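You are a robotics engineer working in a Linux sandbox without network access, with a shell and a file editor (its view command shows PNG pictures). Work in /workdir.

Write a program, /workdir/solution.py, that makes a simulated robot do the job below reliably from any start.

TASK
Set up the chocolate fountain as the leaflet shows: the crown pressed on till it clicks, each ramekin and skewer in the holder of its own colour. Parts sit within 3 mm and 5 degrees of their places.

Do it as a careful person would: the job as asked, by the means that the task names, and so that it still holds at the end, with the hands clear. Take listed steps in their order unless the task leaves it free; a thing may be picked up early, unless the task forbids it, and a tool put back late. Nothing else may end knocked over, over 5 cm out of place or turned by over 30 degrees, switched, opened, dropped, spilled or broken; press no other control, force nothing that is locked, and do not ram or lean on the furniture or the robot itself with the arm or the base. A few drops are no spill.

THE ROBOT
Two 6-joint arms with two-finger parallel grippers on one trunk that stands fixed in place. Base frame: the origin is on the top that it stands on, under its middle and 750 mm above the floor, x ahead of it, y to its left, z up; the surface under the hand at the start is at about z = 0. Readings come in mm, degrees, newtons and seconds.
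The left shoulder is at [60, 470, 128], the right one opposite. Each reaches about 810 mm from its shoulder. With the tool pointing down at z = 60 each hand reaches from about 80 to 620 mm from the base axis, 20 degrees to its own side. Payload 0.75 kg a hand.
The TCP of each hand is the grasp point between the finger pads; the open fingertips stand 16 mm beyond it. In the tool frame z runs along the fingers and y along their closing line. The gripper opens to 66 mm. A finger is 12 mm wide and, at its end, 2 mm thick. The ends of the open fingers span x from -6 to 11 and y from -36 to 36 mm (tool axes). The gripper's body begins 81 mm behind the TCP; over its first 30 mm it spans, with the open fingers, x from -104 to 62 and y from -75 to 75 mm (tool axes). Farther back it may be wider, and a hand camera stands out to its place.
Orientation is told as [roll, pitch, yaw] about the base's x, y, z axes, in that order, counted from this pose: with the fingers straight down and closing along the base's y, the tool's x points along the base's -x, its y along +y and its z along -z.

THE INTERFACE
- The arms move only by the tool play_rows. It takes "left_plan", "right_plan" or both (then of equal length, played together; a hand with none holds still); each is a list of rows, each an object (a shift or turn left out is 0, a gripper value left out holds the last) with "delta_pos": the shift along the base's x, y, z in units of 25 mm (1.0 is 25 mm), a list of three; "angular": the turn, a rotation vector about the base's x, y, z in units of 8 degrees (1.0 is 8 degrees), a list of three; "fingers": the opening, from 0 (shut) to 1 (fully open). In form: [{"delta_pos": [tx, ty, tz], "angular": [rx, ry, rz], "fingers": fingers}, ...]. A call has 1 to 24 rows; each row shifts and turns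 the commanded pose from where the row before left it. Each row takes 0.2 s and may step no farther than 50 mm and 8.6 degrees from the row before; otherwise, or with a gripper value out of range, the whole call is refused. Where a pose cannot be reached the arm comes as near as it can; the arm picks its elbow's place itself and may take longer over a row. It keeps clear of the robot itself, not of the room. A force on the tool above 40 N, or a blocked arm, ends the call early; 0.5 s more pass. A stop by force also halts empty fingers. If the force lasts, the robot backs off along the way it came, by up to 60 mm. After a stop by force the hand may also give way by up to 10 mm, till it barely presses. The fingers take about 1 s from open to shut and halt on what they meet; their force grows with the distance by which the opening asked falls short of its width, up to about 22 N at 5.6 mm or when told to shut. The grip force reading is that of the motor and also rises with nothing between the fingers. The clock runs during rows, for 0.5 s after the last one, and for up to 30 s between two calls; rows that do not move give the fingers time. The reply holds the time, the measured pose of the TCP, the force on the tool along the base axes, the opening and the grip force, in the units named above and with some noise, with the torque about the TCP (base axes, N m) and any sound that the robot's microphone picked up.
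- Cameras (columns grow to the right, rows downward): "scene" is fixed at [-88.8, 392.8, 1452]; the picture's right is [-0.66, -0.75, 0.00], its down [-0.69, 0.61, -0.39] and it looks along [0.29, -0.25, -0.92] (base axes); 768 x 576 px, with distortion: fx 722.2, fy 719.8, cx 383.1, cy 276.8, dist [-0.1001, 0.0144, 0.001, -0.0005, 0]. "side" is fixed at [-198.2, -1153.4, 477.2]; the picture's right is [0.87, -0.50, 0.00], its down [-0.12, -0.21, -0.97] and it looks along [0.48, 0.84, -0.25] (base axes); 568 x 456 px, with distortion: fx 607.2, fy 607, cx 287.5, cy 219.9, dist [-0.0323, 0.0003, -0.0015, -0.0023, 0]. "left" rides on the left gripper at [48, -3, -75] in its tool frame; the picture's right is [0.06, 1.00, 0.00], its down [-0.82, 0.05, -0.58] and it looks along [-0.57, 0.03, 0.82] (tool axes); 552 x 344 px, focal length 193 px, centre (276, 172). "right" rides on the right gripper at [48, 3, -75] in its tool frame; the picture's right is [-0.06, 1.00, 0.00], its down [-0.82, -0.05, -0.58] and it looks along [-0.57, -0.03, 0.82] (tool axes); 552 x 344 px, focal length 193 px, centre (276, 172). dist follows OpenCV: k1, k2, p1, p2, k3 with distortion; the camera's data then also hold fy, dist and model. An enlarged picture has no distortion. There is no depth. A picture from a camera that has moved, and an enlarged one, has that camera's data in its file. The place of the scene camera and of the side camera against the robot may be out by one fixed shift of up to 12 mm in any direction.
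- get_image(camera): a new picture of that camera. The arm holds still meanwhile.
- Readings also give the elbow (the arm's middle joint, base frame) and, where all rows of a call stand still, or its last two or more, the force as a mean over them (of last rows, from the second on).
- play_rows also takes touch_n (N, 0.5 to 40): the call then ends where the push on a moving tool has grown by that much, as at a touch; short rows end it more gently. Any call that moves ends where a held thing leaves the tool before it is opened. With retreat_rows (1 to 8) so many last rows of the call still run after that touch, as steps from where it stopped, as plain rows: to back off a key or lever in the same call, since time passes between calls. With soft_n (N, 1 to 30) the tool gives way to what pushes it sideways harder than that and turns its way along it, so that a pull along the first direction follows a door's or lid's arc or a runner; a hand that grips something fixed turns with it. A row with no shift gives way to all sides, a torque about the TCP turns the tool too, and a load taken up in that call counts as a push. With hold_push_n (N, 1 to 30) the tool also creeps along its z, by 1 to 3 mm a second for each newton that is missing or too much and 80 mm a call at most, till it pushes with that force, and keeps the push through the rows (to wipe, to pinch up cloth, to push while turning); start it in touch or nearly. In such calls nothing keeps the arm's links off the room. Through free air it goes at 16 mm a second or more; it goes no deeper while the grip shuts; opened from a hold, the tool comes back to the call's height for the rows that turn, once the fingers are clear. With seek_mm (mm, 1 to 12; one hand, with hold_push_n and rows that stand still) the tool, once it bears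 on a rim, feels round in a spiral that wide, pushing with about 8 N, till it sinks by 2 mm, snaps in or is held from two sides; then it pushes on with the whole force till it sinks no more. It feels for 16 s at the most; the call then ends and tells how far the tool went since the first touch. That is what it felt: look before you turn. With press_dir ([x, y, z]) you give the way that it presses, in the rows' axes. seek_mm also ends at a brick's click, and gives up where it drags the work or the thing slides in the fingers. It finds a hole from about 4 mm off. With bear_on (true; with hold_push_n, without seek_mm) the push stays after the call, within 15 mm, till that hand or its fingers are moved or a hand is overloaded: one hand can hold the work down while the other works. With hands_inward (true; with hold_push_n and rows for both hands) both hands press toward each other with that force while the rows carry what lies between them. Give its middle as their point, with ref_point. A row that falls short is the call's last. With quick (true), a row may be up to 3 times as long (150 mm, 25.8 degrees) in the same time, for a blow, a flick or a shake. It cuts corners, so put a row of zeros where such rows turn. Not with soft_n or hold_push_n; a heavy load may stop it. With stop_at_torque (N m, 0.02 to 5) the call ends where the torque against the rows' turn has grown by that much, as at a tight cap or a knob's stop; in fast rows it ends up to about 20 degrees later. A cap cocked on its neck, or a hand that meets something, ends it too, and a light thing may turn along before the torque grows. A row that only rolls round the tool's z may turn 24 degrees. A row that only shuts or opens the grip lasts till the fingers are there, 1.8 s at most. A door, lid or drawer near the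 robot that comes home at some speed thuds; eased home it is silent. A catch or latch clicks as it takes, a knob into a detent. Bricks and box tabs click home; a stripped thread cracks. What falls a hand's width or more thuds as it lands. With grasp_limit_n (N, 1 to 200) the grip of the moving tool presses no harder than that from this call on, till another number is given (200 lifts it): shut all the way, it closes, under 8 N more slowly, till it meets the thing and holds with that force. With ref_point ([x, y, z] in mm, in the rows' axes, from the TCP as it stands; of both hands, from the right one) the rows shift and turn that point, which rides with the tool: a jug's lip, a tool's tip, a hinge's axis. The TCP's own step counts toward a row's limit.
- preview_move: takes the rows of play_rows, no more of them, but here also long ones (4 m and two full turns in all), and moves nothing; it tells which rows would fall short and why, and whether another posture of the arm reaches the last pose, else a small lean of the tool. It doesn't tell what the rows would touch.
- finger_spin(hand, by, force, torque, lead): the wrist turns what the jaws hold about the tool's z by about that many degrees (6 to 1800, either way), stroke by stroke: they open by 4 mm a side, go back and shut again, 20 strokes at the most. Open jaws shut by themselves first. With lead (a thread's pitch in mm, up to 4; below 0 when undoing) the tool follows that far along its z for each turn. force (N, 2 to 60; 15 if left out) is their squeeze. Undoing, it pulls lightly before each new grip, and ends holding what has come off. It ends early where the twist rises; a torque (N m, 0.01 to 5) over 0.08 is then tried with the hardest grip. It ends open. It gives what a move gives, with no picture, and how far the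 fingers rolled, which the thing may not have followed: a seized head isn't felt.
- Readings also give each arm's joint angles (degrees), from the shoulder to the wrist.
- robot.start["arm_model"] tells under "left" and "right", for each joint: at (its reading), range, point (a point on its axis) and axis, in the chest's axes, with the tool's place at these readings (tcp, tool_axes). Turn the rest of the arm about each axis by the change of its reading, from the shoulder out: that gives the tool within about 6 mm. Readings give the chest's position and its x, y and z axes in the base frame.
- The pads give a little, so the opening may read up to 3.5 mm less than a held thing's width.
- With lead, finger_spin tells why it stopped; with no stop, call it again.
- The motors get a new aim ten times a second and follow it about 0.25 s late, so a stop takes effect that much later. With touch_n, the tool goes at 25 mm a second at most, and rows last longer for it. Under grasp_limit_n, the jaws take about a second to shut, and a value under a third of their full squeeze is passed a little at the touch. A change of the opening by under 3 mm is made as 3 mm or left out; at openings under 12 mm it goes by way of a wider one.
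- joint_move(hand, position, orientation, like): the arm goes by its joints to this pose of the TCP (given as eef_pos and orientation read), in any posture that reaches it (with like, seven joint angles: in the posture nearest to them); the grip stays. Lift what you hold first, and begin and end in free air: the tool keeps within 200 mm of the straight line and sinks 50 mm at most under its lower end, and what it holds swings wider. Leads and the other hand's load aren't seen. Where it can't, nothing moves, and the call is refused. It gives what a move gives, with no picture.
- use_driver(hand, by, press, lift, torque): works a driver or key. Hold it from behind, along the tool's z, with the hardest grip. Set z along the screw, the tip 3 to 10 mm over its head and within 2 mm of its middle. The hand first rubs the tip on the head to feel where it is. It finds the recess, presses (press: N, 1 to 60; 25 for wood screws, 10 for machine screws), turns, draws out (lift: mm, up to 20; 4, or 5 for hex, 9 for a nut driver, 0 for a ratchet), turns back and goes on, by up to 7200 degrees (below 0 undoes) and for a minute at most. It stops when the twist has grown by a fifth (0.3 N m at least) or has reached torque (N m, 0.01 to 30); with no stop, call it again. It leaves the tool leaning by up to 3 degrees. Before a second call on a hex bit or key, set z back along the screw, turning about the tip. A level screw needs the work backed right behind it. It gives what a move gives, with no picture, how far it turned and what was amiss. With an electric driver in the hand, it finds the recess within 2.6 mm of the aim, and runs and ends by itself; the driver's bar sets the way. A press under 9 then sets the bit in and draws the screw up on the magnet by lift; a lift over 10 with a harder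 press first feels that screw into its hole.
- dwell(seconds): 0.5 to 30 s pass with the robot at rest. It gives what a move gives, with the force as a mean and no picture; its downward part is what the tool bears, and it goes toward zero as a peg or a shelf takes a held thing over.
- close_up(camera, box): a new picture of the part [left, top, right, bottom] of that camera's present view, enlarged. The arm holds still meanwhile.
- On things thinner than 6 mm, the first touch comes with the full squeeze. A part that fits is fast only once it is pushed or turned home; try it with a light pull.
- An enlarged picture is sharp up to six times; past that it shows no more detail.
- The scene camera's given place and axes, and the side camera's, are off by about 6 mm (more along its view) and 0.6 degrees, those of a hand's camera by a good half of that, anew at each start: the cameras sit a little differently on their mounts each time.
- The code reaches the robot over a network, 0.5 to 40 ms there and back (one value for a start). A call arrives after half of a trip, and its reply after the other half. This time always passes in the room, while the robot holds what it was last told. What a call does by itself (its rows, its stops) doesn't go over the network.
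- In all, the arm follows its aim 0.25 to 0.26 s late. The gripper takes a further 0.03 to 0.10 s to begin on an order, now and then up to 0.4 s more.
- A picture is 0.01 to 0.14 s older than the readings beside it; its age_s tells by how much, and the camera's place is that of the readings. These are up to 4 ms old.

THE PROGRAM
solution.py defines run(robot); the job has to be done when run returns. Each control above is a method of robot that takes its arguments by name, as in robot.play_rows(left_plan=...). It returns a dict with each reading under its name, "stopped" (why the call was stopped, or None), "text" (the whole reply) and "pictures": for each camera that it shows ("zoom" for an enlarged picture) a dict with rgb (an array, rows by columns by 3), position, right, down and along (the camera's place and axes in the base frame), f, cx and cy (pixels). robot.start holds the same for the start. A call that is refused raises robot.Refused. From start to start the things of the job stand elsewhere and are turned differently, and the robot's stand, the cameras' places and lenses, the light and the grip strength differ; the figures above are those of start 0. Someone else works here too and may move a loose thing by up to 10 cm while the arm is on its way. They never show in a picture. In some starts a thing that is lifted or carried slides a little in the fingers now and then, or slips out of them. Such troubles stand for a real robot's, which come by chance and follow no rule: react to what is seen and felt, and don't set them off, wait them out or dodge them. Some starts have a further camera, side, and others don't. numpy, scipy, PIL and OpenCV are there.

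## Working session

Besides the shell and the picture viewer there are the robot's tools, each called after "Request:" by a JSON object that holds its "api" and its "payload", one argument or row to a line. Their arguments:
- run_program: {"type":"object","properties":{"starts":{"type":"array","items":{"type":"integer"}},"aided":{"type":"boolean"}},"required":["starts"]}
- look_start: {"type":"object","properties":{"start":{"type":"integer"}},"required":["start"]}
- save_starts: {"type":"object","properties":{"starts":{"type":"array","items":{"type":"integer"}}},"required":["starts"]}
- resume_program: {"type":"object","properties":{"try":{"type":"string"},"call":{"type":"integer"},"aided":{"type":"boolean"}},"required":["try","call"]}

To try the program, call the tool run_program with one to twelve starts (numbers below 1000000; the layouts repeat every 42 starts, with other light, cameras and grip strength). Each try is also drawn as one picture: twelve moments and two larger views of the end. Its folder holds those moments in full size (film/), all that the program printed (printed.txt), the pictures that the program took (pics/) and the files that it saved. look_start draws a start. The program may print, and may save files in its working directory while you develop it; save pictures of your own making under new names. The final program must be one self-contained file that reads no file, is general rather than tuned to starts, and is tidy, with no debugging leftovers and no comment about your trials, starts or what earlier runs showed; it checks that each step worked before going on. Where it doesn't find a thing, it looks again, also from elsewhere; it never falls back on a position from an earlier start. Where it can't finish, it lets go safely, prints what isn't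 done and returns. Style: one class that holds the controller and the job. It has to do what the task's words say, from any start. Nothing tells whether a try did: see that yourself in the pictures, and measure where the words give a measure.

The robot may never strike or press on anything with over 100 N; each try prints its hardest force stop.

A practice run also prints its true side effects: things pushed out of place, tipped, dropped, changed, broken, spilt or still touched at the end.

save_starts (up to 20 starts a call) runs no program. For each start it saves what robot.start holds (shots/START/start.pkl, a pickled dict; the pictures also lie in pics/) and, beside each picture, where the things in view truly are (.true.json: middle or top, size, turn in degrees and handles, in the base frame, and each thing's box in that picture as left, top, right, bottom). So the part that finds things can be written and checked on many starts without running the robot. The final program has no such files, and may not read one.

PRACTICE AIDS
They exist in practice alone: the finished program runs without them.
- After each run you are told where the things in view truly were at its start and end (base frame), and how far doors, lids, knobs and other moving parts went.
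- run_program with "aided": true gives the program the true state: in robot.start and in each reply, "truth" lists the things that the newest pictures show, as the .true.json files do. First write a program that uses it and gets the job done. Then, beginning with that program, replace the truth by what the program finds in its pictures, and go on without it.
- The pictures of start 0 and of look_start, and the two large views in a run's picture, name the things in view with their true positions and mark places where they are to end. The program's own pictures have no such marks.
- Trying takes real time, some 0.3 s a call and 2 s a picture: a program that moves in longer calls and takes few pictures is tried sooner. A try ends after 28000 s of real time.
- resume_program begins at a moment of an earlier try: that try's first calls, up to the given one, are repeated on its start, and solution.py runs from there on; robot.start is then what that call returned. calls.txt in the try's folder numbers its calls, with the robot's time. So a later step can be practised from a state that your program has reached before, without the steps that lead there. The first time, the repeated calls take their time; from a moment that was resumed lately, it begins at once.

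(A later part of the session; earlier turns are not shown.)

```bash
        self.settle(arm, tool, (3, 0, 8), 1.2, 0.8, 1.3)
        self.grip(arm, 0)
        width = self.reading[arm.side + "_opening"]
        if not max(grip.width - 6, 0.3) < width < grip.width + 4:
            raise RuntimeError("the grip on the " + part.kind + " failed")
        arm.part, arm.hold, arm.opening, part.held = part, inverse(self.tool(arm)) @ part.frame, width, True
        self.glide(arm, shifted(self.tool(arm), grip.lift * UP), step=8)

    def look_at_seat(self, arm, part, point):
        """Measures the part in the hand and what it goes on, both in one view where that can be."""
        part.frame = self.tool(arm) @ arm.hold
        guide = KINDS[part.kind].guide
        own = apply(part.frame, surface_points(part.kind))
        seat = self.seat(part)
        if guide == "tower":
            group = [other for other in self.parts if other.placed and other.kind in STACK[2:]]
            view = self.take_view(arm.side, np.r_[own, apply(group[0].frame, [(0, 0, 130), (0, 0, 60)])], 20)
            self.look_in_hand(arm, view)
            doubt = doubt_of(seat, 1.5, 0.6)
        else:
            group = [self.base] + [other for other in self.parts if other.placed and other.kind in ("ramekin", "basin")]
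            self.look_in_hand(arm)
            view = self.take_view(arm.side)
            doubt = doubt_of(seat, 2, 0.3, 0.6)
        fit = locate(view, self.bodies(group), point, doubt, self.others(group))
        if fit.score < FOUND - 0.1:
            return False
        for thing in group + [other for other in self.parts if other.placed and guide != "tower"
                              and not any(other is member for member in group)]:
            thing.frame = fit.move @ thing.frame
        return True

    def over_seat(self, arm, part, height):
        """The tool's pose that holds the part so high over its seat, turned as it is now."""
        seat = self.seat(part)
        frame = with_axis(self.tool(arm) @ arm.hold, seat[:3, 2])
        return pose(frame[:3, :3], apply(seat, height * UP)) @ inverse(arm.hold)

    def height_over_seat(self, arm, part):
        return apply(inverse(self.seat(part)), apply(self.tool(arm), arm.hold[:3, 3]))[2]

    def press_down(self, arm, part, height, step=4):
        self.follow(arm, self.line(arm, self.over_seat(arm, part, height), step), learn=0)
        return self.height_over_seat(arm, part)

    def pass_gate(self, arm, part, height, level, aside):
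        """Lines the part up over a narrow place and lowers it in; backs off and tries again if it sticks."""
        for attempt in range(7):
            if self.height_over_seat(arm, part) < height + 1.5 or self.height_over_seat(arm, part) > height + 9:
                self.glide(arm, self.over_seat(arm, part, height + 6), step=8)
            if aside < 2:
                self.look_at_seat(arm, part, apply(self.seat(part), (height + level) * UP))
            nudge = polar(1.5 * aside * (attempt > 1), 144 * attempt)
            self.settle(arm, shifted(self.over_seat(arm, part, height + 4), nudge), apply(arm.hold, level * UP),
                        aside, 2.5, 4)
            if aside >= 2:
                return
            for push in (8, 14):
                goal = shifted(self.over_seat(arm, part, height - push), nudge)
                self.follow(arm, self.line(arm, goal, 3), learn=0)
                if self.height_over_seat(arm, part) < height - 3.5:
                    return
        raise RuntimeError("the " + part.kind + " doesn't go in")

    def place(self, arm, part):
        """Brings the held part over its seat and lowers it home."""
        details = KINDS[part.kind]
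        rise = details.gates[0][0] + 22
        self.look_in_hand(arm)
        cost, tool = self.best_stance(arm, part, details, arm.hold, self.seat(part), rise)
        if cost == np.inf:
            raise RuntimeError("the " + part.kind + " can't be placed as it is held")
        self.travel(arm, solve(arm.shoulder, shifted(tool, rise * UP), solve(arm.shoulder, tool)))
        self.look_at_seat(arm, part, self.seat(part)[:3, 3])
        self.glide(arm, self.over_seat(arm, part, rise - 10))
        for gate in details.gates:
            self.pass_gate(arm, part, *gate)
        for push in (4, 10, 18):
            if self.press_down(arm, part, -push, step=6) < 1.0:
                break
        self.release(arm)

    def release(self, arm):
        """Eases the push, opens the fingers and draws the hand away."""
        part, tool = arm.part, self.tool(arm)
        self.follow(arm, [self.joints(arm)], learn=0)
        part.frame, part.held = tool @ arm.hold, False
        arm.part, arm.opening = None, min(FULL_OPENING, max(arm.opening + 14, 24))
        self.grip(arm, arm.opening)
        self.glide(arm, shifted(tool, self.way_out(tool, part.frame, part.kind)), step=8)

    def is_seated(self, part):
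        off = inverse(self.seat(part)) @ part.frame
        return norm(off[:2, 3]) < 2.5 and abs(off[2, 3]) < 2.0 and angle_between(off[:3, 2], UP) < 4 * DEG

    def make_room(self, arm):
        for other in self.arms.values():
            if other is not arm:
                self.park(other)

    def hand_over(self, part):
        """Passes a skewer from the hand that reaches it to the hand that reaches its holder."""
        details = KINDS[part.kind]
        meeting = pose(position=(self.base.frame[0, 3] - 150, 0, 190))
        first = self.plan(part, meeting, 0, grip=BY_THE_ROD)
        if first is None:
            raise RuntimeError("no hand reaches the skewer")
        giver, taker = first.arm, next(arm for arm in self.arms.values() if arm is not first.arm)
        self.pick(part, first)
        self.look_in_hand(giver)
        self.travel(giver, solve(giver.shoulder, self.best_stance(giver, part, BY_THE_ROD, giver.hold, meeting, 0)[1]))
        self.look_in_hand(giver)
        second = self.plan(part, self.seat(part), details.gates[0][0] + 22, arms=[taker])
        if second is None:
            raise RuntimeError("the other hand can't take the skewer")
        taker.opening = self.wide_enough(details)
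        out = self.way_out(second.tool, part.frame, part.kind)
        self.travel(taker, solve(taker.shoulder, shifted(second.tool, out)))
        if not self.look_at(taker.side, part, 3, 2):
            raise RuntimeError("the skewer doesn't show in the other hand")
        tool = self.best_stance(taker, part, details, second.hold, part.frame, 0, near=second.tool)[1]
        self.glide(taker, shifted(tool, 0.6 * out))
        self.glide(taker, shifted(tool, 0.1 * out), step=8)
        self.settle(taker, tool, (3, 0, 8), 0.8, 2, 2)
        self.grip(taker, 0)
        taker.part, taker.hold = part, inverse(self.tool(taker)) @ part.frame
        taker.opening = self.reading[taker.side + "_opening"]
        giver.part, giver.opening = None, 30
        self.grip(giver, giver.opening)
        away = self.tool(giver)
        self.glide(giver, shifted(away, -90 * away[:3, 2]), step=20)
        return taker

    def install(self, part):
        """Puts one part in its place and checks it there."""
        rise = KINDS[part.kind].gates[0][0] + 22
        plan = self.plan(part, self.seat(part), rise)
        if plan:
            arm = plan.arm
            self.make_room(arm)
            self.pick(part, plan)
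        elif part.kind == "skewer":
            arm = self.hand_over(part)
        else:
            raise RuntimeError("no grip suits the " + part.kind)
        self.place(arm, part)
        part.placed = self.look_at(arm.side, part, 1.5, 2) and self.is_seated(part)

    def run(self):
        for arm in self.arms.values():
            self.follow(arm, self.line(arm, shifted(self.tool(arm), max(0, 320 - self.tool(arm)[2, 3]) * UP), 30))
        for arm in self.arms.values():
            self.park(arm)
        self.base = Record(kind="base", frame=self.find_base(), held=False)
        self.fixtures.append(self.base)
        self.calibrate()
        self.register_scene()
        self.survey()
        for name in ("ramekin",) + STACK + ("skewer",):
            for part in [part for part in self.parts if part.kind == name]:
                self.install(part)
        for arm in self.arms.values():
            self.park(arm)


def run(robot):
    FountainJob(robot).run()
E
cd ..; cat > mk.sh <<'E'
#!/bin/sh
cd /workdir/dev; cat src/a_geometry.py src/b_vision.py src/c_kinds.py src/d_job.py > job.py; python -c "import job"
E
chmod +x mk.sh; ./mk.sh
cat > harness.py <<'E'
"""Development wrapper: records calls, logs steps and draws every fit."""
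import sys,os,time,pickle,traceback,copy
import numpy as np, cv2
cv2.setNumThreads(1)
import job as J, dbg
LOG=None; N=[0]; T0=time.time(); REC=[]
def log(*a): print('%4d'%N[0],*a,file=LOG,flush=True)
class Tap:
    def __init__(s,robot): s.robot=robot; s.start=robot.start; s.Refused=robot.Refused
    def __getattr__(s,name):
        def call(**kw):
            r=getattr(s.robot,name)(**kw); N[0]+=1
            keep={k:v for k,v in r.items() if k!='pictures'}
            if r.get('pictures'): keep['pictures']={k:{**p,'rgb':cv2.imencode('.jpg',p['rgb'],[1,97,cv2.IMWRITE_JPEG_SAMPLING_FACTOR,cv2.IMWRITE_JPEG_SAMPLING_FACTOR_444])[1]} for k,p in r['pictures'].items()}
            pickle.dump((name,kw,keep),s.f); s.f.flush()
            if r.get('stopped'): log('STOP',r['stopped'])
            for line in r.get('text','').splitlines():
                if 'sound' in line.lower() or 'heard' in line.lower() or 'note' in line.lower(): log('TEXT',line[:200])
            return r
        return call
def tilt(F): return np.degrees(np.arccos(np.clip(F[2,2],-1,1)))
def fmt(F): return 'None' if F is None else '%s t%.1f'%(F[:3,3].round(1),tilt(F))
FITS=[]
def shot(view,bodies,others,label):
    im=dbg.overlay(view,bodies,others,size=400); cv2.putText(im,'%d %s'%(N[0],label),(4,16),0,.5,(0,255,255),1,cv2.LINE_AA)
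    cv2.imwrite('fits/%04d_%d.jpg'%(N[0],len([f for f in FITS if f==N[0]])),im[...,::-1]); FITS.append(N[0])
def wrap(name,after=None,before=None):
    old=getattr(J.FountainJob,name)
    def new(s,*a,**k):
        b=before(s,*a,**k) if before else None
        r=old(s,*a,**k)
        if after: after(s,r,b,*a,**k)
        return r
    setattr(J.FountainJob,name,new)
LAST={}
oldloc=J.locate
def locate(view,bodies,centre,doubt,others=(),**k):
    f=oldloc(view,bodies,centre,doubt,others,**k); LAST.update(view=view,bodies=bodies,fit=f,others=others)
    who=sys._getframe(1).f_code.co_name
    if who not in('fit_part','find_rack'):
        log('   locate',who,bodies[0][0][0].name,'score %.2f n %d'%(f.score,len(f.edges.points)),f.motion[:3].round(1),np.degrees(f.motion[3:6]).round(2),'sd',np.sqrt(np.diag(f.doubt))[:3] if f.score else '')
        shot(view,[(s,f.move@F) for s,F in bodies],others,'%s %.2f'%(who,f.score))
    return f
J.locate=locate
def a_fit(s,r,b,view,name,frame,shift,tl,others):
    LAST['part']=r
    who=sys._getframe(2).f_code.co_name
    if who in('<listcomp>',) or (who=='search' and tl==6): return
    log('   fit',who,name,'%.2f'%r[0],fmt(r[1]),'moved',(s.middle(name,r[1])-s.middle(name,frame)).round(1),'%.1fdeg'%np.degrees(J.angle_between(r[1][:3,2],frame[:3,2])))
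    shot(view,[(J.SHAPES[name],r[1])],others,'%s %.2f'%(name,r[0]))
wrap('fit_part',a_fit)
def state(s): return {k:v for k,v in s.__dict__.items() if k not in('robot',)}
def dump(s,tag): pickle.dump(state(s),open('state_%s.pkl'%tag,'wb'))
def a_cal(s,r,b):
    for a in s.arms.values(): log('CAL',a.side,np.degrees(a.offsets),a.shoulder-J.SHOULDERS[a.side],a.mount[:3,3]-a.told_mount[:3,3],'%.4f'%a.lens)
    log('CAL base',fmt(s.base.frame),'%.0fs'%(time.time()-T0))
wrap('calibrate',a_cal)
def a_survey(s,r,b):
    log('SURVEY rack',fmt(s.rack),'%.0fs'%(time.time()-T0))
    for p in s.parts: log('  ',p.kind,None if p.frame is None else (s.middle(p.kind,p.frame).round(0),round(float(tilt(p.frame)))),p.colour if p.kind in('ramekin','skewer') else '',None if p.holder is None else round(np.degrees(np.arctan2(p.holder[1],p.holder[0]))))
wrap('survey',a_survey)
def b_inst(s,part): log('INSTALL',part.kind,fmt(part.frame),'%.0fs'%(time.time()-T0)); dump(s,'%04d'%N[0])
def a_inst(s,r,b,part):
    off=J.inverse(s.seat(part))@part.frame if part.frame is not None else None; log('DONE' if part.placed else 'NOT SEATED',part.kind,fmt(off))
wrap('install',a_inst,b_inst)
wrap('plan',lambda s,r,b,part,*a,**k: log('  plan',None if r is None else (r.arm.side,r.lean,round(float(r.cost),1)),'%.1fs'%(time.time()-b)),lambda s,*a,**k: time.time())
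def a_settle(s,r,b,arm,goal,point,*a): log('  settle',N[0]-b,(J.apply(s.tool(arm),point)-J.apply(goal,point)).round(1))
wrap('settle',a_settle,lambda s,*a:N[0])
wrap('grip',lambda s,r,b,arm,o: log('  grip',o,'->',s.reading[arm.side+'_opening'],s.reading[arm.side+'_grasp_force']))
def a_follow(s,r,b,arm,path,learn=1.0):
    if learn==0 and arm.part:
        want=J.chain(arm.shoulder,path[-1])[0]; log('  push','h %.1f'%s.height_over_seat(arm,arm.part),'short',(s.tool(arm)[:3,3]-want[:3,3]).round(1),'F',s.reading[arm.side+'_ft_force'])
wrap('follow',a_follow)
wrap('travel',lambda s,r,b,arm,goal: log('  travel',arm.side,np.degrees(goal).round(),'err',(s.tool(arm)[:3,3]-J.chain(arm.shoulder,goal)[0][:3,3]).round(1)))
def run(robot,body=None):
    global LOG
    LOG=open('log.txt','w'); os.makedirs('fits',exist_ok=True); tap=Tap(robot); tap.__dict__['f']=open('calls.pkl','wb'); pickle.dump(robot.start,tap.f)
    try:
        (body or J.run)(tap)
    except Exception: log(traceback.format_exc()); print(traceback.format_exc()[-400:])
    log('END %.0fs cpu %.0fs'%(time.time()-T0,time.process_time()))
E
cat > ../solution.py <<'E'
import os; os.environ['OPENBLAS_NUM_THREADS']='1'
import sys; sys.path.insert(0,'/workdir/dev')
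from harness import run
E
cat > t14.py <<'E'
from common import *; from dbg import *; import job as J, time, types
s=load(4); p=s['pictures']['scene']; print({k:v for k,v in p.items() if k!='rgb'})
class R:
    start=s
j=J.FountainJob(R); 
for a in j.arms.values():
    print(np.degrees(j.joints(a)), j.tool(a)[:3,3], a.mount[:3,3]); print(J.chain(a.shoulder,np.radians([np.sign(a.shoulder[1])*50,-15,85,0,100,0]))[0][:3,2:].T)
for b in ((297,-29),(397,71),(397,-29),(297,71)):
    j.base=J.Record(kind='base',frame=J.pose(position=b+(12,)),held=False); j.fixtures=[j.base]
    for a in j.arms.values(): a.parked=True
    print([len(j.lookouts(a)) for a in j.arms.values()])
E
python t14.py
```

```text
{'position': array([   4.5,  262.7, 1121.1]), 'right': array([-0.63, -0.77,  0.  ]), 'down': array([-0.71,  0.58, -0.39]), 'along': array([ 0.3 , -0.25, -0.92]), 'f': 592.1, 'cx': 383.1, 'cy': 276.8, 'fy': 590.1, 'dist': array([-0.1 ,  0.01,  0.  , -0.  ,  0.  ]), 'model': 'radial', 'age_s': 0.113}
[  0.19  -2.23  78.92  -0.1  104.11   0.07] [397.  470.8 299.4] [ 46.94  -1.65 -74.25]
[[  0.11   0.13  -0.98]
 [250.57 697.11 339.08]]
[ 22.87  -5.45  81.42  -0.18 104.65  22.73] [ 354.8 -346.3  305.3] [ 47.94   3.37 -74.11]
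[[   0.11   -0.13   -0.98]
 [ 250.57 -697.11  339.08]]
[0, 0]
[0, 0]
[0, 0]
[0, 0]
```

```bash
cd /workdir/dev && wc -l src/*.py && cat src/a_geometry.py src/b_vision.py
```

```text
  247 src/a_geometry.py
  273 src/b_vision.py
   36 src/c_kinds.py
  755 src/d_job.py
 1311 total
"""Sets up the chocolate fountain: ramekins, basin, auger, tower, tiers, crown, skewers.

Every part is a turned solid of known profile.  Its pose is found by fitting that profile's
edges to a picture: roughly with the scene camera, finely with the camera of the hand that
is about to take or place it.  Lengths are in mm, angles in radians unless said otherwise,
and a pose is a 4 x 4 matrix in the base frame whose z is the axis of the part or tool.
"""
import itertools
import math
from functools import lru_cache
from types import SimpleNamespace as Record

import cv2
import numpy as np
from scipy.optimize import least_squares, linear_sum_assignment
from scipy.spatial.transform import Rotation

DEG = math.pi / 180
UP = np.array([0.0, 0.0, 1.0])


# ---------------------------------------------------------------- rigid motions

def pose(rotation=np.eye(3), position=(0, 0, 0)):
    rotation, position = np.asarray(rotation), np.asarray(position)
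    out = np.zeros(np.broadcast_shapes(rotation.shape[:-2], position.shape[:-1]) + (4, 4))
    out[..., :3, :3], out[..., :3, 3], out[..., 3, 3] = rotation, position, 1
    return out


def turn(axis, angle):
    """Rotation about x, y or z (axis 0, 1 or 2), for one angle or an array of them."""
    i, j = (axis + 1) % 3, (axis + 2) % 3
    out = np.zeros(np.shape(angle) + (3, 3))
    out[..., axis, axis] = 1
    out[..., i, i] = out[..., j, j] = np.cos(angle)
    out[..., j, i] = np.sin(angle)
    out[..., i, j] = -out[..., j, i]
    return out


def from_vector(vector):
    return Rotation.from_rotvec(vector).as_matrix()


def to_vector(rotation):
    return Rotation.from_matrix(rotation).as_rotvec()


def inverse(frame):
    return np.linalg.inv(frame)


def apply(frame, points):
    points = np.asarray(points, float)
    if points.ndim == 1:
        return frame[..., :3, :3] @ points + frame[..., :3, 3]
    return points @ np.swapaxes(frame[..., :3, :3], -1, -2) + frame[..., None, :3, 3]


def shifted(frame, offset):
    return pose(frame[..., :3, :3], frame[..., :3, 3] + offset)


def twist(motion, centre):
    """The motion given as a shift and a rotation vector about centre."""
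    rotation = from_vector(motion[3:6])
    return pose(rotation, centre - rotation @ centre + motion[:3])


def norm(vectors):
    return np.linalg.norm(vectors, axis=-1)


def angle_between(a, b):
    return math.atan2(norm(np.cross(a, b)), a @ b)


def with_axis(frame, axis):
    """The frame, turned about its origin by the shortest way till its z lies along axis."""
    across = np.cross(frame[:3, 2], axis)
    rotation = from_vector(across / max(norm(across), 1e-9) * angle_between(frame[:3, 2], axis))
    return pose(rotation @ frame[:3, :3], frame[:3, 3])


def polar(radius, degrees, z=0.0):
    return np.array([radius * math.cos(degrees * DEG), radius * math.sin(degrees * DEG), z])


def circle(radius, z, count, phase=0.0):
    angle = (np.arange(count) + phase) * 2 * np.pi / count
    return np.stack([radius * np.cos(angle), radius * np.sin(angle), np.full(count, z)], 1)


# ---------------------------------------------------------------- the arms

SHOULDERS = {"left": (60.0, 470.0, 128.0), "right": (60.0, -470.0, 128.0)}
JOINT_SIGNS = {"left": (-1, 1, 1, -1, 1, -1), "right": (1, 1, 1, 1, 1, 1)}
JOINT_AXES = (2, 1, 1, 2, 1, 2)
LINKS = np.array([[0, 0, 0], [59.55, 0, 300], [0, 0, 200], [0, 0, 100], [0, 0, 104.7], [0, 0, 95.05]])
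LOWEST = np.radians([-175, -104, 2, -175, -105, -175])
HIGHEST = np.radians([175, 70, 178, 175, 126, 175])
ELBOW_STRAIGHT = math.atan2(LINKS[1, 0], LINKS[1, 2])
FRICTION_LAG = np.radians([0.15, 0.66, 0.33, 0.08, 0.10, 0.05])
LEAST_STEP = np.radians([0.04, 0.15, 0.10, 0.05, 0.05, 0.10])
TYPICAL_SAG = np.radians([0, -0.15, -0.6, 0, 0.2, 0])
DOWNWARD = np.diag([-1.0, 1.0, -1.0])
FULL_OPENING = 66.0
# Cross-sections of a finger in the tool frame: z, least x, greatest x, thickness.
FINGER = np.array([(16, -3, 9.5, 2.5), (0, -7, 11.5, 6), (-25, -16, 18, 14), (-50, -27, 27, 24),
                   (-75, -27, 27, 28)])
# Spheres (x, y, z, radius) that cover the gripper's rail, its motor and both camera housings.
GRIPPER = np.array([(x, y, -97, 19) for x in (-9, 13) for y in (-59, -35, -12, 12, 35, 59)]
                   + [(0, 0, -130, 36), (0, 0, -165, 36), (-46, 0, -128, 22), (49, 0, -84, 17)]
                   + [(x, y, z, 21) for x, z in ((-86, -116), (-70, -110)) for y in (-9, 9)])


def chain(shoulder, joints):
    """The tool's pose and the places of shoulder, elbow, forearm and wrist."""
    rotation, place = np.eye(3), np.asarray(shoulder)
    places = []
    for i, (axis, link) in enumerate(zip(JOINT_AXES, LINKS)):
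        rotation = rotation @ turn(axis, joints[..., i])
        place = place + rotation @ link
        places.append(place)
    return pose(rotation, place), places[:4]


def solve(shoulder, tool, near=np.zeros(6)):
    """Joint angles for a tool pose, with the wrist posture nearest to near; NaN out of reach."""
    wrist = tool[..., :3, 3] - (LINKS[4, 2] + LINKS[5, 2]) * tool[..., :3, 2] - shoulder
    upper, fore = norm(LINKS[1]), LINKS[2, 2] + LINKS[3, 2]
    with np.errstate(invalid="ignore"):
        bend = np.arccos((norm(wrist) ** 2 - upper ** 2 - fore ** 2) / (2 * upper * fore))
    waist = np.arctan2(wrist[..., 1], wrist[..., 0])
    lean = (np.arctan2(norm(wrist[..., :2]), wrist[..., 2])
            - np.arctan2(fore * np.sin(bend), upper + fore * np.cos(bend)))
    rest = np.swapaxes(turn(2, waist) @ turn(1, lean + bend), -1, -2) @ tool[..., :3, :3]
    first, second = (np.stack([waist, lean - ELBOW_STRAIGHT, bend + ELBOW_STRAIGHT,
                               np.arctan2(sign * rest[..., 1, 2], sign * rest[..., 0, 2]),
                               sign * np.arccos(np.clip(rest[..., 2, 2], -1, 1)),
                               np.arctan2(sign * rest[..., 2, 1], -sign * rest[..., 2, 0])], -1)
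                     for sign in (1, -1))
    nearer = abs(first - near)[..., 3] <= abs(second - near)[..., 3]
    return np.where(nearer[..., None], first, second)


@lru_cache(None)
def finger_spheres(opening):
    spheres = []
    for z in (14.7, 9, 2, -6, -15, -25, -37, -50, -66):
        low, high, thick = (np.interp(-z, -FINGER[:, 0], FINGER[:, k]) for k in (1, 2, 3))
        radius = thick / 2
        spheres += [(x, side * (opening / 2 + radius), z, radius) for side in (-1, 1)
                    for x in np.linspace(low + radius, high - radius, 3)]
    return np.array(spheres)


# ---------------------------------------------------------------- the parts

# Profiles: radius, height, how well that circle shows, how well the next wall's outline shows.
PROFILES = {
    "plate": [(0, 0, 0, 0), (137.2, 0, 1, 1), (137.2, 11, .5, 0), (136, 12, 0, 0), (62.8, 12, .5, .7),
              (57, 66.3, .7, .7), (57, 72, 1, 0), (48.3, 72, 1, 0), (45.5, 69, 0, 0), (45.5, 66, .7, 0),
              (2.9, 66, 0, 1), (2.9, 82, 0, 0), (1.8, 84, 0, 0), (0, 84, 0, 0)],
    "ring": [(27, 12, .5, .5), (27, 18, 1, 0), (25.5, 18, .3, 0), (22.5, 15.5, .5, 0), (22.5, 12, 1, 0)],
    "tube": [(7.8, 12, 1, 1), (7.8, 42, 1, 0), (5.4, 42, .7, 0), (2.4, 39, 1, 0), (2.4, 12, 0, 0)],
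    "socket": [(0, 0, 0, 0), (7.8, 0, .7, .7), (7.8, 26, 1, 0), (5.4, 26, 1, 0), (2.4, 23, 0, 0),
               (2.4, 1, 0, 0), (0, 1, 0, 0)],
    "stand": [(0, -12, 0, 0), (42, -12, 0, 0), (42, 0, 0, 0), (0, 0, 0, 0)],
    "ramekin": [(0, 0, 0, 0), (22, 0, .7, .7), (22, 7.6, 0, .5), (27, 12.6, .7, .7), (27, 35, 1, 0),
                (24.8, 35, 1, 0), (24.8, 28, 0, 0), (19, 28, 0, 0), (16, 42, 0, 0), (0, 43, 0, 0)],
    "basin": [(4.4, 0, 0, 0), (44.5, 0, .5, .5), (44.5, 11, 0, .5), (76, 25, .5, .5), (76, 40, 1, 0),
              (74, 40, 1, 0), (74, 26.5, .5, 0), (42, 10, .7, 0), (42, 3.7, .7, 0), (29, 3.7, .7, .5),
              (29, 16, 1, 0), (27.1, 16, 1, 0), (24.6, 13.4, 1, 0), (24.6, 3.7, 1, 0), (4.4, 3.7, 1, 0),
              (4.4, 0, 0, 0)],
    "auger": [(0, 0, 0, 0), (10.3, 0, .7, .7), (10.3, 16, .7, 0), (9.3, 16.2, 0, 0), (9.3, 120, 0, 0),
              (4.4, 121, 0, 0), (4.4, 126, 0, 1), (4.4, 142, 1, 0), (0, 142, 0, 0)],
    "tower": [(12, 0, 0, 0), (24, 0, .5, .5), (24, 53, 1, 0), (23, 54, .7, 0), (21, 54, .7, .5),
              (21, 81, 1, 0), (20, 82, .7, 0), (18, 82, .7, .5), (18, 106, 1, 0), (17, 107, .7, 0),
              (15, 107, .7, .5), (15, 129, 1, 0), (14, 130, .7, 0), (12, 130, 1, 0), (12, 0, 0, 0)],
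    "large tier": [(21.4, 16, 0, 0), (40, 14, 0, 0), (50, 8, 0, 0), (55, 0, 0, 0), (57, 0, .8, .8),
                   (55.6, 5.3, 0, .8), (50.9, 11.2, 0, .8), (40.9, 16.7, 0, .8), (24.6, 19, .8, .8),
                   (24.6, 29, 1, 0), (21.4, 29, 1, 0), (21.4, 16, .8, 0)],
    "medium tier": [(18.4, 13, 0, 0), (32, 11, 0, 0), (39, 6.5, 0, 0), (43, 0, 0, 0), (45, 0, .8, .8),
                    (43.8, 4.6, 0, .8), (40.1, 9.7, 0, .8), (33.5, 13.9, 0, .8), (21.6, 16, .8, .8),
                    (21.6, 26, 1, 0), (18.4, 26, 1, 0), (18.4, 13, .8, 0)],
    "small tier": [(15.4, 11, 0, 0), (25, 9, 0, 0), (29, 5.5, 0, 0), (32, 0, 0, 0), (34, 0, .8, .8),
                   (33.5, 3.4, 0, .8), (31.1, 8, 0, .8), (26.6, 12.1, 0, .8), (18.6, 14, .8, .8),
                   (18.6, 24, 1, 0), (15.4, 24, 1, 0), (15.4, 11, .8, 0)],
    "crown": [(15, 9.3, 0, 0), (15, 0, 1, 0), (18.1, 0, .8, .7), (18.1, 11.4, .7, .7), (25, 16.8, .7, .7),
              (25, 26.7, 1, 0), (22.4, 26.7, 1, 0), (22.4, 18.4, .7, 0), (15.4, 12.3, .7, 0),
              (11.2, 12.3, 1, 0), (11.2, 9.3, .7, 0), (15, 9.3, 0, 0)],
    "skewer": [(0, 0, 0, 1), (1.9, 3.2, 0, 1), (1.9, 78.8, 0, 1), (6, 81.3, .7, 1), (6, 126, 0, 1),
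               (5.2, 127.6, 0, 1), (3.5, 128, 0, 0), (0, 128, 0, 0)],
}
FLIGHT = Record(radius=10.5, low=19.0, high=123.0, pitch=17.33, thickness=1.5)
RINGS = [polar(105, degrees) for degrees in (136, 180, 224)]
TUBES = [polar(120, degrees) for degrees in (86, 65, 44, -44, -65, -86)]
SOCKETS = [np.array([0, 39 * (2.5 - k), 0]) for k in range(6)]


def solid(name, at=(0, 0, 0)):
    profile = np.array(PROFILES[name], float)
    middle = np.array([0, 0, (profile[:, 1].min() + profile[:, 1].max()) / 2])
    radius = np.hypot(profile[:, 0], profile[:, 1] - middle[2]).max()
    return Record(name=name, profile=profile, at=np.array(at, float), middle=middle, radius=radius)


SHAPES = {name: [solid(name)] for name in PROFILES}
SHAPES["base"] = [solid("plate")] + [solid("ring", at) for at in RINGS] + [solid("tube", at) for at in TUBES]
SHAPES["rack"] = [solid(name, at) for at in SOCKETS for name in ("socket", "stand")]
SHAPES["full rack"] = [solid(name, at) for at in SOCKETS for name in ("socket", "skewer")]


@lru_cache(None)
def distance_field(name):
    """Distance from the solid over radius and height: half-millimetre cells from z = -60 on."""
    cells = np.rint((np.array(PROFILES[name])[:, :2] + (0, 60)) * 2).astype(np.int32)
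    free = np.ones(cells.max(0)[::-1] + 120, np.uint8)
    cv2.fillPoly(free, [cells], 0)
    return cv2.distanceTransform(free, cv2.DIST_L2, cv2.DIST_MASK_PRECISE) / 2


def distance_from(shape, frame, points):
    """Distance of each point from the shape, or 60 where it is farther off."""
    out = np.full(len(points), 60.0)
    for item in shape:
        offset = points - apply(frame, item.at + item.middle)
        near = np.flatnonzero(np.einsum("ij,ij->i", offset, offset) < (item.radius + 50) ** 2)
        local = offset[near] @ frame[:3, :3] + item.middle
        field = distance_field(item.name)
        row = np.clip(local[:, 2] * 2 + 120.5, 0, field.shape[0] - 1).astype(int)
        column = np.minimum(norm(local[:, :2]) * 2 + 0.5, field.shape[1] - 1).astype(int)
        out[near] = np.minimum(out[near], field[row, column])
    return out


@lru_cache(None)
def surface_points(name):
    profile = np.array(PROFILES[name], float)[:, :2]
    along = np.r_[0, np.cumsum(norm(np.diff(profile, axis=0)))]
    stations = np.unique(np.r_[along[np.array(PROFILES[name])[:, 3] > 0], np.arange(0, along[-1], 18)])
    rings = [(np.interp(s, along, profile[:, 0]), np.interp(s, along, profile[:, 1])) for s in stations]
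    return np.concatenate([circle(r, z, int(np.clip(r / 2.5, 4, 16))) for r, z in rings])


# ---------------------------------------------------------------- fitting shapes to pictures

def solid_edges(item, eye, gap):
    """Points on a solid's creases and outline as seen from eye, their directions and weights."""
    eye, profile = eye - item.at, item.profile
    away, bearing = max(norm(eye[:2]), 1e-6), math.atan2(eye[1], eye[0])
    found = [(np.zeros((0, 3)), np.zeros((0, 3)), 0)]
    for i, (r, z, crease, wall) in enumerate(profile):
        rounded = 0 < i < len(profile) - 1 and wall and profile[i - 1, 3]
        if r and (crease or rounded):
            points = circle(r, z, int(np.clip(2 * np.pi * r / gap, 10, 150)), 0.37 * i)
            if not crease:
                outward = points[:, :2] @ eye[:2] / r - r
                before, after = (dz * outward - dr * (eye[2] - z)
                                 for dr, dz in np.diff(profile[i - 1:i + 2, :2], axis=0))
                points = points[before * after < 0]
            found.append((points, points[:, [1, 0, 2]] * (-1, 1, 0), crease or wall))
        if wall:
            dr, dz = profile[i + 1, :2] - (r, z)
            cosine = (r - dr / dz * (z - eye[2])) / away
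            count = max(1, round(math.hypot(dr, dz) / gap))
            along = (np.arange(count)[:, None] + 0.5) / count
            for side in (-1, 1) if abs(cosine) < 1 else ():
                degrees = (bearing + side * math.acos(cosine)) / DEG
                direction = polar(dr, degrees, dz)
                found.append((polar(r, degrees, z) + along * direction, np.tile(direction, (count, 1)), wall))
    if item.name == "auger":
        angle = np.arange(0, (FLIGHT.high - FLIGHT.low) / FLIGHT.pitch * 2 * np.pi, gap / FLIGHT.radius)
        x, y, rise = FLIGHT.radius * np.cos(angle), FLIGHT.radius * np.sin(angle), FLIGHT.pitch / (2 * np.pi)
        for drop, weight in ((0, 1), (FLIGHT.thickness, 0.5)):
            found.append((np.c_[x, y, FLIGHT.low + rise * angle - drop], np.c_[-y, x, 0 * x + rise], weight))
    points, directions, weights = zip(*found)
    return (np.concatenate(points) + item.at, np.concatenate(directions),
            np.repeat(weights, [len(p) for p in points]))


def hidden(bodies, eye, points):
    """Which of the points the bodies, each a shape and its pose, hide from eye."""
    out = np.zeros(len(points), bool)
    length = norm(eye - points)
    rays = (eye - points) / length[:, None]
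    for shape, frame in bodies:
        for item in shape:
            offset = points - apply(frame, item.at + item.middle)
            nearest = np.clip(-(offset * rays).sum(1), 0, length)
            near = np.flatnonzero(~out & (norm(offset + nearest[:, None] * rays) < item.radius))
            if not len(near):
                continue
            start, ray = offset[near] @ frame[:3, :3] + item.middle, rays[near] @ frame[:3, :3]
            r, z = item.profile[:-1, :2].T
            dr, dz = np.diff(item.profile[:, :2], axis=0).T
            dz = np.where(abs(dz) < 1e-2, 1e-2, dz)
            u, v = r + dr / dz * (start[:, 2:] - z), dr / dz * ray[:, 2:]
            a = (ray[:, :2] ** 2).sum(1)[:, None] - v * v + 1e-12
            b = (start[:, :2] * ray[:, :2]).sum(1)[:, None] - u * v
            square = b * b - a * ((start[:, :2] ** 2).sum(1)[:, None] - u * u)
            for sign in (-1, 1):
                reach = (sign * np.sqrt(abs(square)) - b) / a
                share = (start[:, 2:] + reach * ray[:, 2:] - z) / dz
                out[near] |= ((square > 1e-6) & (reach > 1) & (reach < length[near, None])
                              & (share >= 0) & (share <= 1)).any(1)
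    return out


def camera_pose(picture):
    left, _, right = np.linalg.svd(np.stack([picture[k] for k in ("right", "down", "along")], 1))
    return pose(left @ right, picture["position"])


def make_view(picture, frame, lens=1.0):
    """A picture without distortion, with its camera's pose and its edges' strength and direction."""
    image = picture["rgb"].astype(np.float32)
    level = cv2.GaussianBlur(image.mean(2), (0, 0), 6) + 25
    mean = image.mean(2, keepdims=True)
    vivid = cv2.GaussianBlur(2 * image - mean, (0, 0), 1.2)
    gx, gy = cv2.Sobel(vivid, cv2.CV_32F, 1, 0) / 8, cv2.Sobel(vivid, cv2.CV_32F, 0, 1) / 8
    xx, xy, yy = (cv2.GaussianBlur(np.einsum("ijk,ijk->ij", a, b) / 3, (0, 0), 0.8)
                  for a, b in ((gx, gx), (gx, gy), (gy, gy)))
    strength, angle = np.sqrt(np.hypot(xx - yy, 2 * xy)) / level, np.arctan2(2 * xy, xx - yy) / 2
    y, x = np.indices(strength.shape, np.float32)
    crest = np.all([strength >= cv2.remap(strength, x + side * np.cos(angle), y + side * np.sin(angle),
                                          cv2.INTER_LINEAR) for side in (-1, 1)], 0)
    noise = max(4 * float(np.median(strength)), 0.008)
    return Record(frame=frame, focal=picture["f"] * lens, size=np.array(image.shape[1::-1]), rgb=picture["rgb"],
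                  centre=np.array([picture["cx"], picture["cy"]]) - 0.5, level=level, noise=noise,
                  smooth=cv2.GaussianBlur(2 * image - mean, (0, 0), 0.8), angle=angle, maps={},
                  ridge=crest * strength ** 2 / (strength ** 2 + noise ** 2), mask=np.zeros(level.shape, np.uint8))


def pixels(view, points):
    """Where points given in the camera's frame show."""
    return points[..., :2] * (view.focal / np.maximum(points[..., 2:], 1)) + view.centre.astype(points.dtype)


def edge_maps(view, spread):
    """For twelve directions: whether such an edge lies within spread pixels, less the clutter."""
    if spread not in view.maps:
        kernel = cv2.getStructuringElement(cv2.MORPH_ELLIPSE, (2 * spread + 1,) * 2)
        maps = np.zeros((12,) + view.ridge.shape, np.int8)
        rows, columns = np.nonzero(view.ridge)
        for k in range(12):
            off = abs((view.angle[rows, columns] - k * np.pi / 12 + np.pi / 2) % np.pi - np.pi / 2)
            edges = np.zeros(view.ridge.shape, np.uint8)
            edges[rows, columns] = 100 * view.ridge[rows, columns] * np.clip(1.6 - off / 0.2, 0, 1)
            near = cv2.GaussianBlur(cv2.dilate(edges, kernel), (0, 0), 0.7 * spread)
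            maps[k] = near - np.float32(0.6) * cv2.blur(near, (25 + 3 * spread,) * 2)
        view.maps[spread] = maps
    return view.maps[spread]


def visible_edges(view, bodies, others=(), gap=7, most=600):
    """Points of the bodies' visible edges about gap pixels apart, in the camera's frame."""
    eye, found = view.frame[:3, 3], []
    for shape, frame in bodies:
        local = apply(inverse(frame), eye)
        for item in shape:
            points, directions, weights = solid_edges(
                item, local, gap * norm(local - item.at - item.middle) / view.focal)
            found.append((apply(frame, points), directions @ frame[:3, :3].T, weights))
    world, directions, weights = (np.concatenate(x) for x in zip(*found))
    points = (world - eye) @ view.frame[:3, :3]
    where = pixels(view, points)
    keep = np.flatnonzero((points[:, 2] > 15) & (where > 3).all(1) & (where < view.size - 4).all(1))
    keep = keep[view.mask[where[keep, 1].astype(int), where[keep, 0].astype(int)] == 0]
    keep = keep[~hidden(list(bodies) + list(others), eye, world[keep])]
    if len(keep) > most:
        keep = keep[np.linspace(0, len(keep) - 1, most).astype(int)]
    normals = np.cross(points[keep], directions[keep] @ view.frame[:3, :3])
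    return Record(points=points[keep], normals=normals / (norm(normals[:, :2])[:, None] + 1e-9),
                  weights=weights[keep], world=world[keep])


def sensitivity(view, edges, centre):
    """Pixels by which each edge moves across itself per shift, turn about centre and focal change."""
    across = edges.normals * (view.focal / edges.points[:, 2:])
    world = across @ view.frame[:3, :3].T
    return np.c_[world, np.cross(edges.world - centre, world), (across * edges.points)[:, :2].sum(1)]


def edge_support(view, edges, points, spread):
    """How well each set of moved edge points lies on edges of the picture."""
    direction = np.rint(np.arctan2(edges.normals[:, 1], edges.normals[:, 0]) * 12 / np.pi).astype(np.int32) % 12
    where = (pixels(view, points) + 0.5).astype(np.int32)
    x, y = where[..., 0], where[..., 1]
    width, height = (int(n) for n in view.size)
    found = edge_maps(view, spread).take((direction * height + y) * width + x, mode="clip")
    found *= (x >= 0) & (x < width) & (y >= 0) & (y < height)
    return found @ (edges.weights / edges.weights.sum() / 100).astype(np.float32)


def peaks(places, scores, count, apart):
    """Indices of the best scores whose places lie apart."""
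    scores, chosen = scores.copy(), []
    while len(chosen) < count and scores.max() > -np.inf:
        chosen.append(scores.argmax())
        scores[norm(places - places[chosen[-1]]) < apart] = -np.inf
    return chosen


def coarse_motions(view, edges, centre, doubt):
    """The few motions within the doubt that best lay the edges on those of the picture."""
    rng = np.random.default_rng(0)
    root = np.linalg.cholesky(doubt)
    moves = sensitivity(view, edges, centre)[:, :6] @ root
    power, axes = np.linalg.eigh(moves.T @ moves / len(moves))
    width, root = np.sqrt(np.maximum(power, 1e-9)), root @ axes
    spreads = [s for s in (12, 6, 3, 2) if s <= max(3, width.max() / 1.5)]
    to_camera, arms = inverse(view.frame), (edges.world - centre).astype(np.float32)

    def rate(guesses, spread):
        motions = guesses @ root.T
        rotations = np.swapaxes(to_camera[:3, :3] @ from_vector(motions[:, 3:]), 1, 2).astype(np.float32)
        points = arms @ rotations + apply(to_camera, centre + motions[:, :3]).astype(np.float32)[:, None]
        return edge_support(view, edges, points, spread) - 0.004 * (guesses ** 2).sum(1)

    count = int(np.clip(30 * np.prod(np.maximum(2 * width / spreads[0], 1)), 500, 8000))
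    guesses = rng.normal(size=(count, 6)) * np.where(width > spreads[0], 1.1, 0.5)
    guesses[0] = 0
    guesses = guesses[peaks(guesses * width, rate(guesses, spreads[0]), 20, spreads[0])]
    for spread in spreads:
        for shrink in (1, 0.7, 0.5):
            steps = rng.normal(size=(len(guesses), 36, 6)) * np.minimum(spread * shrink / width, 0.5)
            steps[:, 0] = 0
            scores = rate((guesses[:, None] + steps).reshape(-1, 6), spread).reshape(len(guesses), -1)
            guesses = guesses + steps[np.arange(len(guesses)), scores.argmax(1)]
        guesses = guesses[peaks(guesses * width, scores.max(1), max(4, len(guesses) // 2), spread / 2)]
    return guesses[:3] @ root.T


def crossings(view, edges, reach):
    """Offsets and strengths of the five strongest picture edges across each edge point."""
    where, across = pixels(view, edges.points), edges.normals[:, :2]
    offsets = np.arange(-reach - 1, reach + 1.01, 0.5)
    colours = 0
    for aside in (-2, 0, 2):
        line = (where + aside * across[:, ::-1] * (-1, 1))[:, None] + offsets[:, None] * across[:, None]
        colours = colours + cv2.remap(view.smooth, line.astype(np.float32), None, cv2.INTER_LINEAR,
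                                      borderMode=cv2.BORDER_REPLICATE) / 3
    slope = np.sqrt(((colours[:, 2:] - colours[:, :-2]) ** 2).mean(2))
    slope /= view.level[where[:, 1].astype(int), where[:, 0].astype(int), None]
    before, here, after = slope[:, :-2], slope[:, 1:-1], slope[:, 2:]
    crest = (here > before) & (here >= after)
    offsets = offsets[2:-2] + 0.25 * crest * (before - after) / np.minimum(before - 2 * here + after, -1e-9)
    strengths = crest * here ** 2 / (here ** 2 + view.noise ** 2)
    best = np.argsort(-strengths, 1)[:, :5]
    return np.take_along_axis(offsets, best, 1), np.take_along_axis(strengths, best, 1)


def refine(view, bodies, others, centre, prior, motion):
    """Robust least squares on the edges' offsets, from a motion that is nearly right."""
    motion = np.r_[motion, 0.0]
    for widths in ((3, 2), (1.2, 0.8)):
        move = twist(motion, centre)
        edges = visible_edges(view, [(shape, move @ frame) for shape, frame in bodies], others)
        if len(edges.points) < 12:
            return Record(move=np.eye(4), motion=motion, score=0.0, merit=0.0, edges=edges)
        moves = sensitivity(view, edges, centre + motion[:3])
        offsets, strengths = crossings(view, edges, int(2.5 * widths[0] + 2))
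        offsets, step = offsets - moves[:, 6:] * motion[6], np.zeros(7)
        for width in np.repeat(widths, 4):
            likely = strengths * np.exp(-0.5 * ((offsets - (moves @ step)[:, None]) / width) ** 2)
            total = likely.sum(1) + 1e-9
            weights = 0.3 * edges.weights * total / (total + 0.25) / width ** 2
            knowledge = moves.T @ (moves * weights[:, None]) + prior
            step = np.linalg.solve(knowledge, moves.T @ (weights * (likely * offsets).sum(1) / total) - prior @ motion)
        motion = np.r_[motion[:3] + step[:3], to_vector(from_vector(step[3:6]) @ from_vector(motion[3:6])),
                       motion[6] + step[6]]
    hits = (strengths * np.exp(-0.5 * (offsets - (moves @ step)[:, None]) ** 2)).max(1)
    score = float(hits @ edges.weights / edges.weights.sum())
    return Record(move=twist(motion, centre), motion=motion, score=score, doubt=inverse(knowledge),
                  merit=score - 0.003 * motion @ prior @ motion, edges=edges)


def locate(view, bodies, centre, doubt, others=(), lens_doubt=1e-5):
    """The rigid move that lays the bodies on the picture; score is the share of edges found."""
    prior = np.diag(np.r_[np.zeros(6), lens_doubt ** -2])
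    prior[:6, :6] = inverse(doubt)
    edges = visible_edges(view, bodies, others, gap=9, most=200)
    starts = coarse_motions(view, edges, centre, doubt) if len(edges.points) >= 10 else [np.zeros(6)]
    return max((refine(view, bodies, others, centre, prior, start) for start in starts), key=lambda fit: fit.merit)


def doubt_of(frame, shift, tilt, spin=0.1):
    """Covariance of a pose: shift in mm along the base's axes, tilt and spin of its axis in degrees."""
    doubt = np.diag(np.r_[np.ones(3) * shift, np.zeros(3)] ** 2)
    doubt[3:, 3:] = frame[:3, :3] @ np.diag(np.radians([tilt, tilt, spin]) ** 2) @ frame[:3, :3].T
    return doubt


def scan(view, shape, frames, half, step):
    """Slides the shape in each of the poses over a square; gives the best scores and poses."""
    ticks = np.arange(-half, half + step / 2, step)
    grid = np.array([(x, y, 0) for x in ticks for y in ticks], float)
    slides, found = (grid @ view.frame[:3, :3]).astype(np.float32), []
    for frame in frames:
        edges = visible_edges(view, [(shape, frame)], gap=6, most=80 if len(shape) == 1 else 200)
        if len(edges.points) >= 12:
            spread = max(2, round(0.55 * step * view.focal / edges.points[:, 2].mean()))
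            scores = edge_support(view, edges, edges.points.astype(np.float32) + slides[:, None], spread)
            found += [(scores[k], shifted(frame, grid[k])) for k in peaks(grid, scores, 3, 30)]
    return found


def colour_at(view, points, bodies):
    """Median chromaticity of those points that are in sight."""
    where = pixels(view, apply(inverse(view.frame), points))
    seen = (where > 0).all(1) & (where < view.size - 1).all(1)
    clear = seen & ~hidden(bodies, view.frame[:3, 3], points)
    x, y = np.rint(where[clear if clear.any() else seen]).astype(int).T
    rgb = view.rgb[y, x] + 1.0
    return np.median(rgb / rgb.sum(1, keepdims=True), 0) if len(rgb) else np.full(3, 1 / 3)
```

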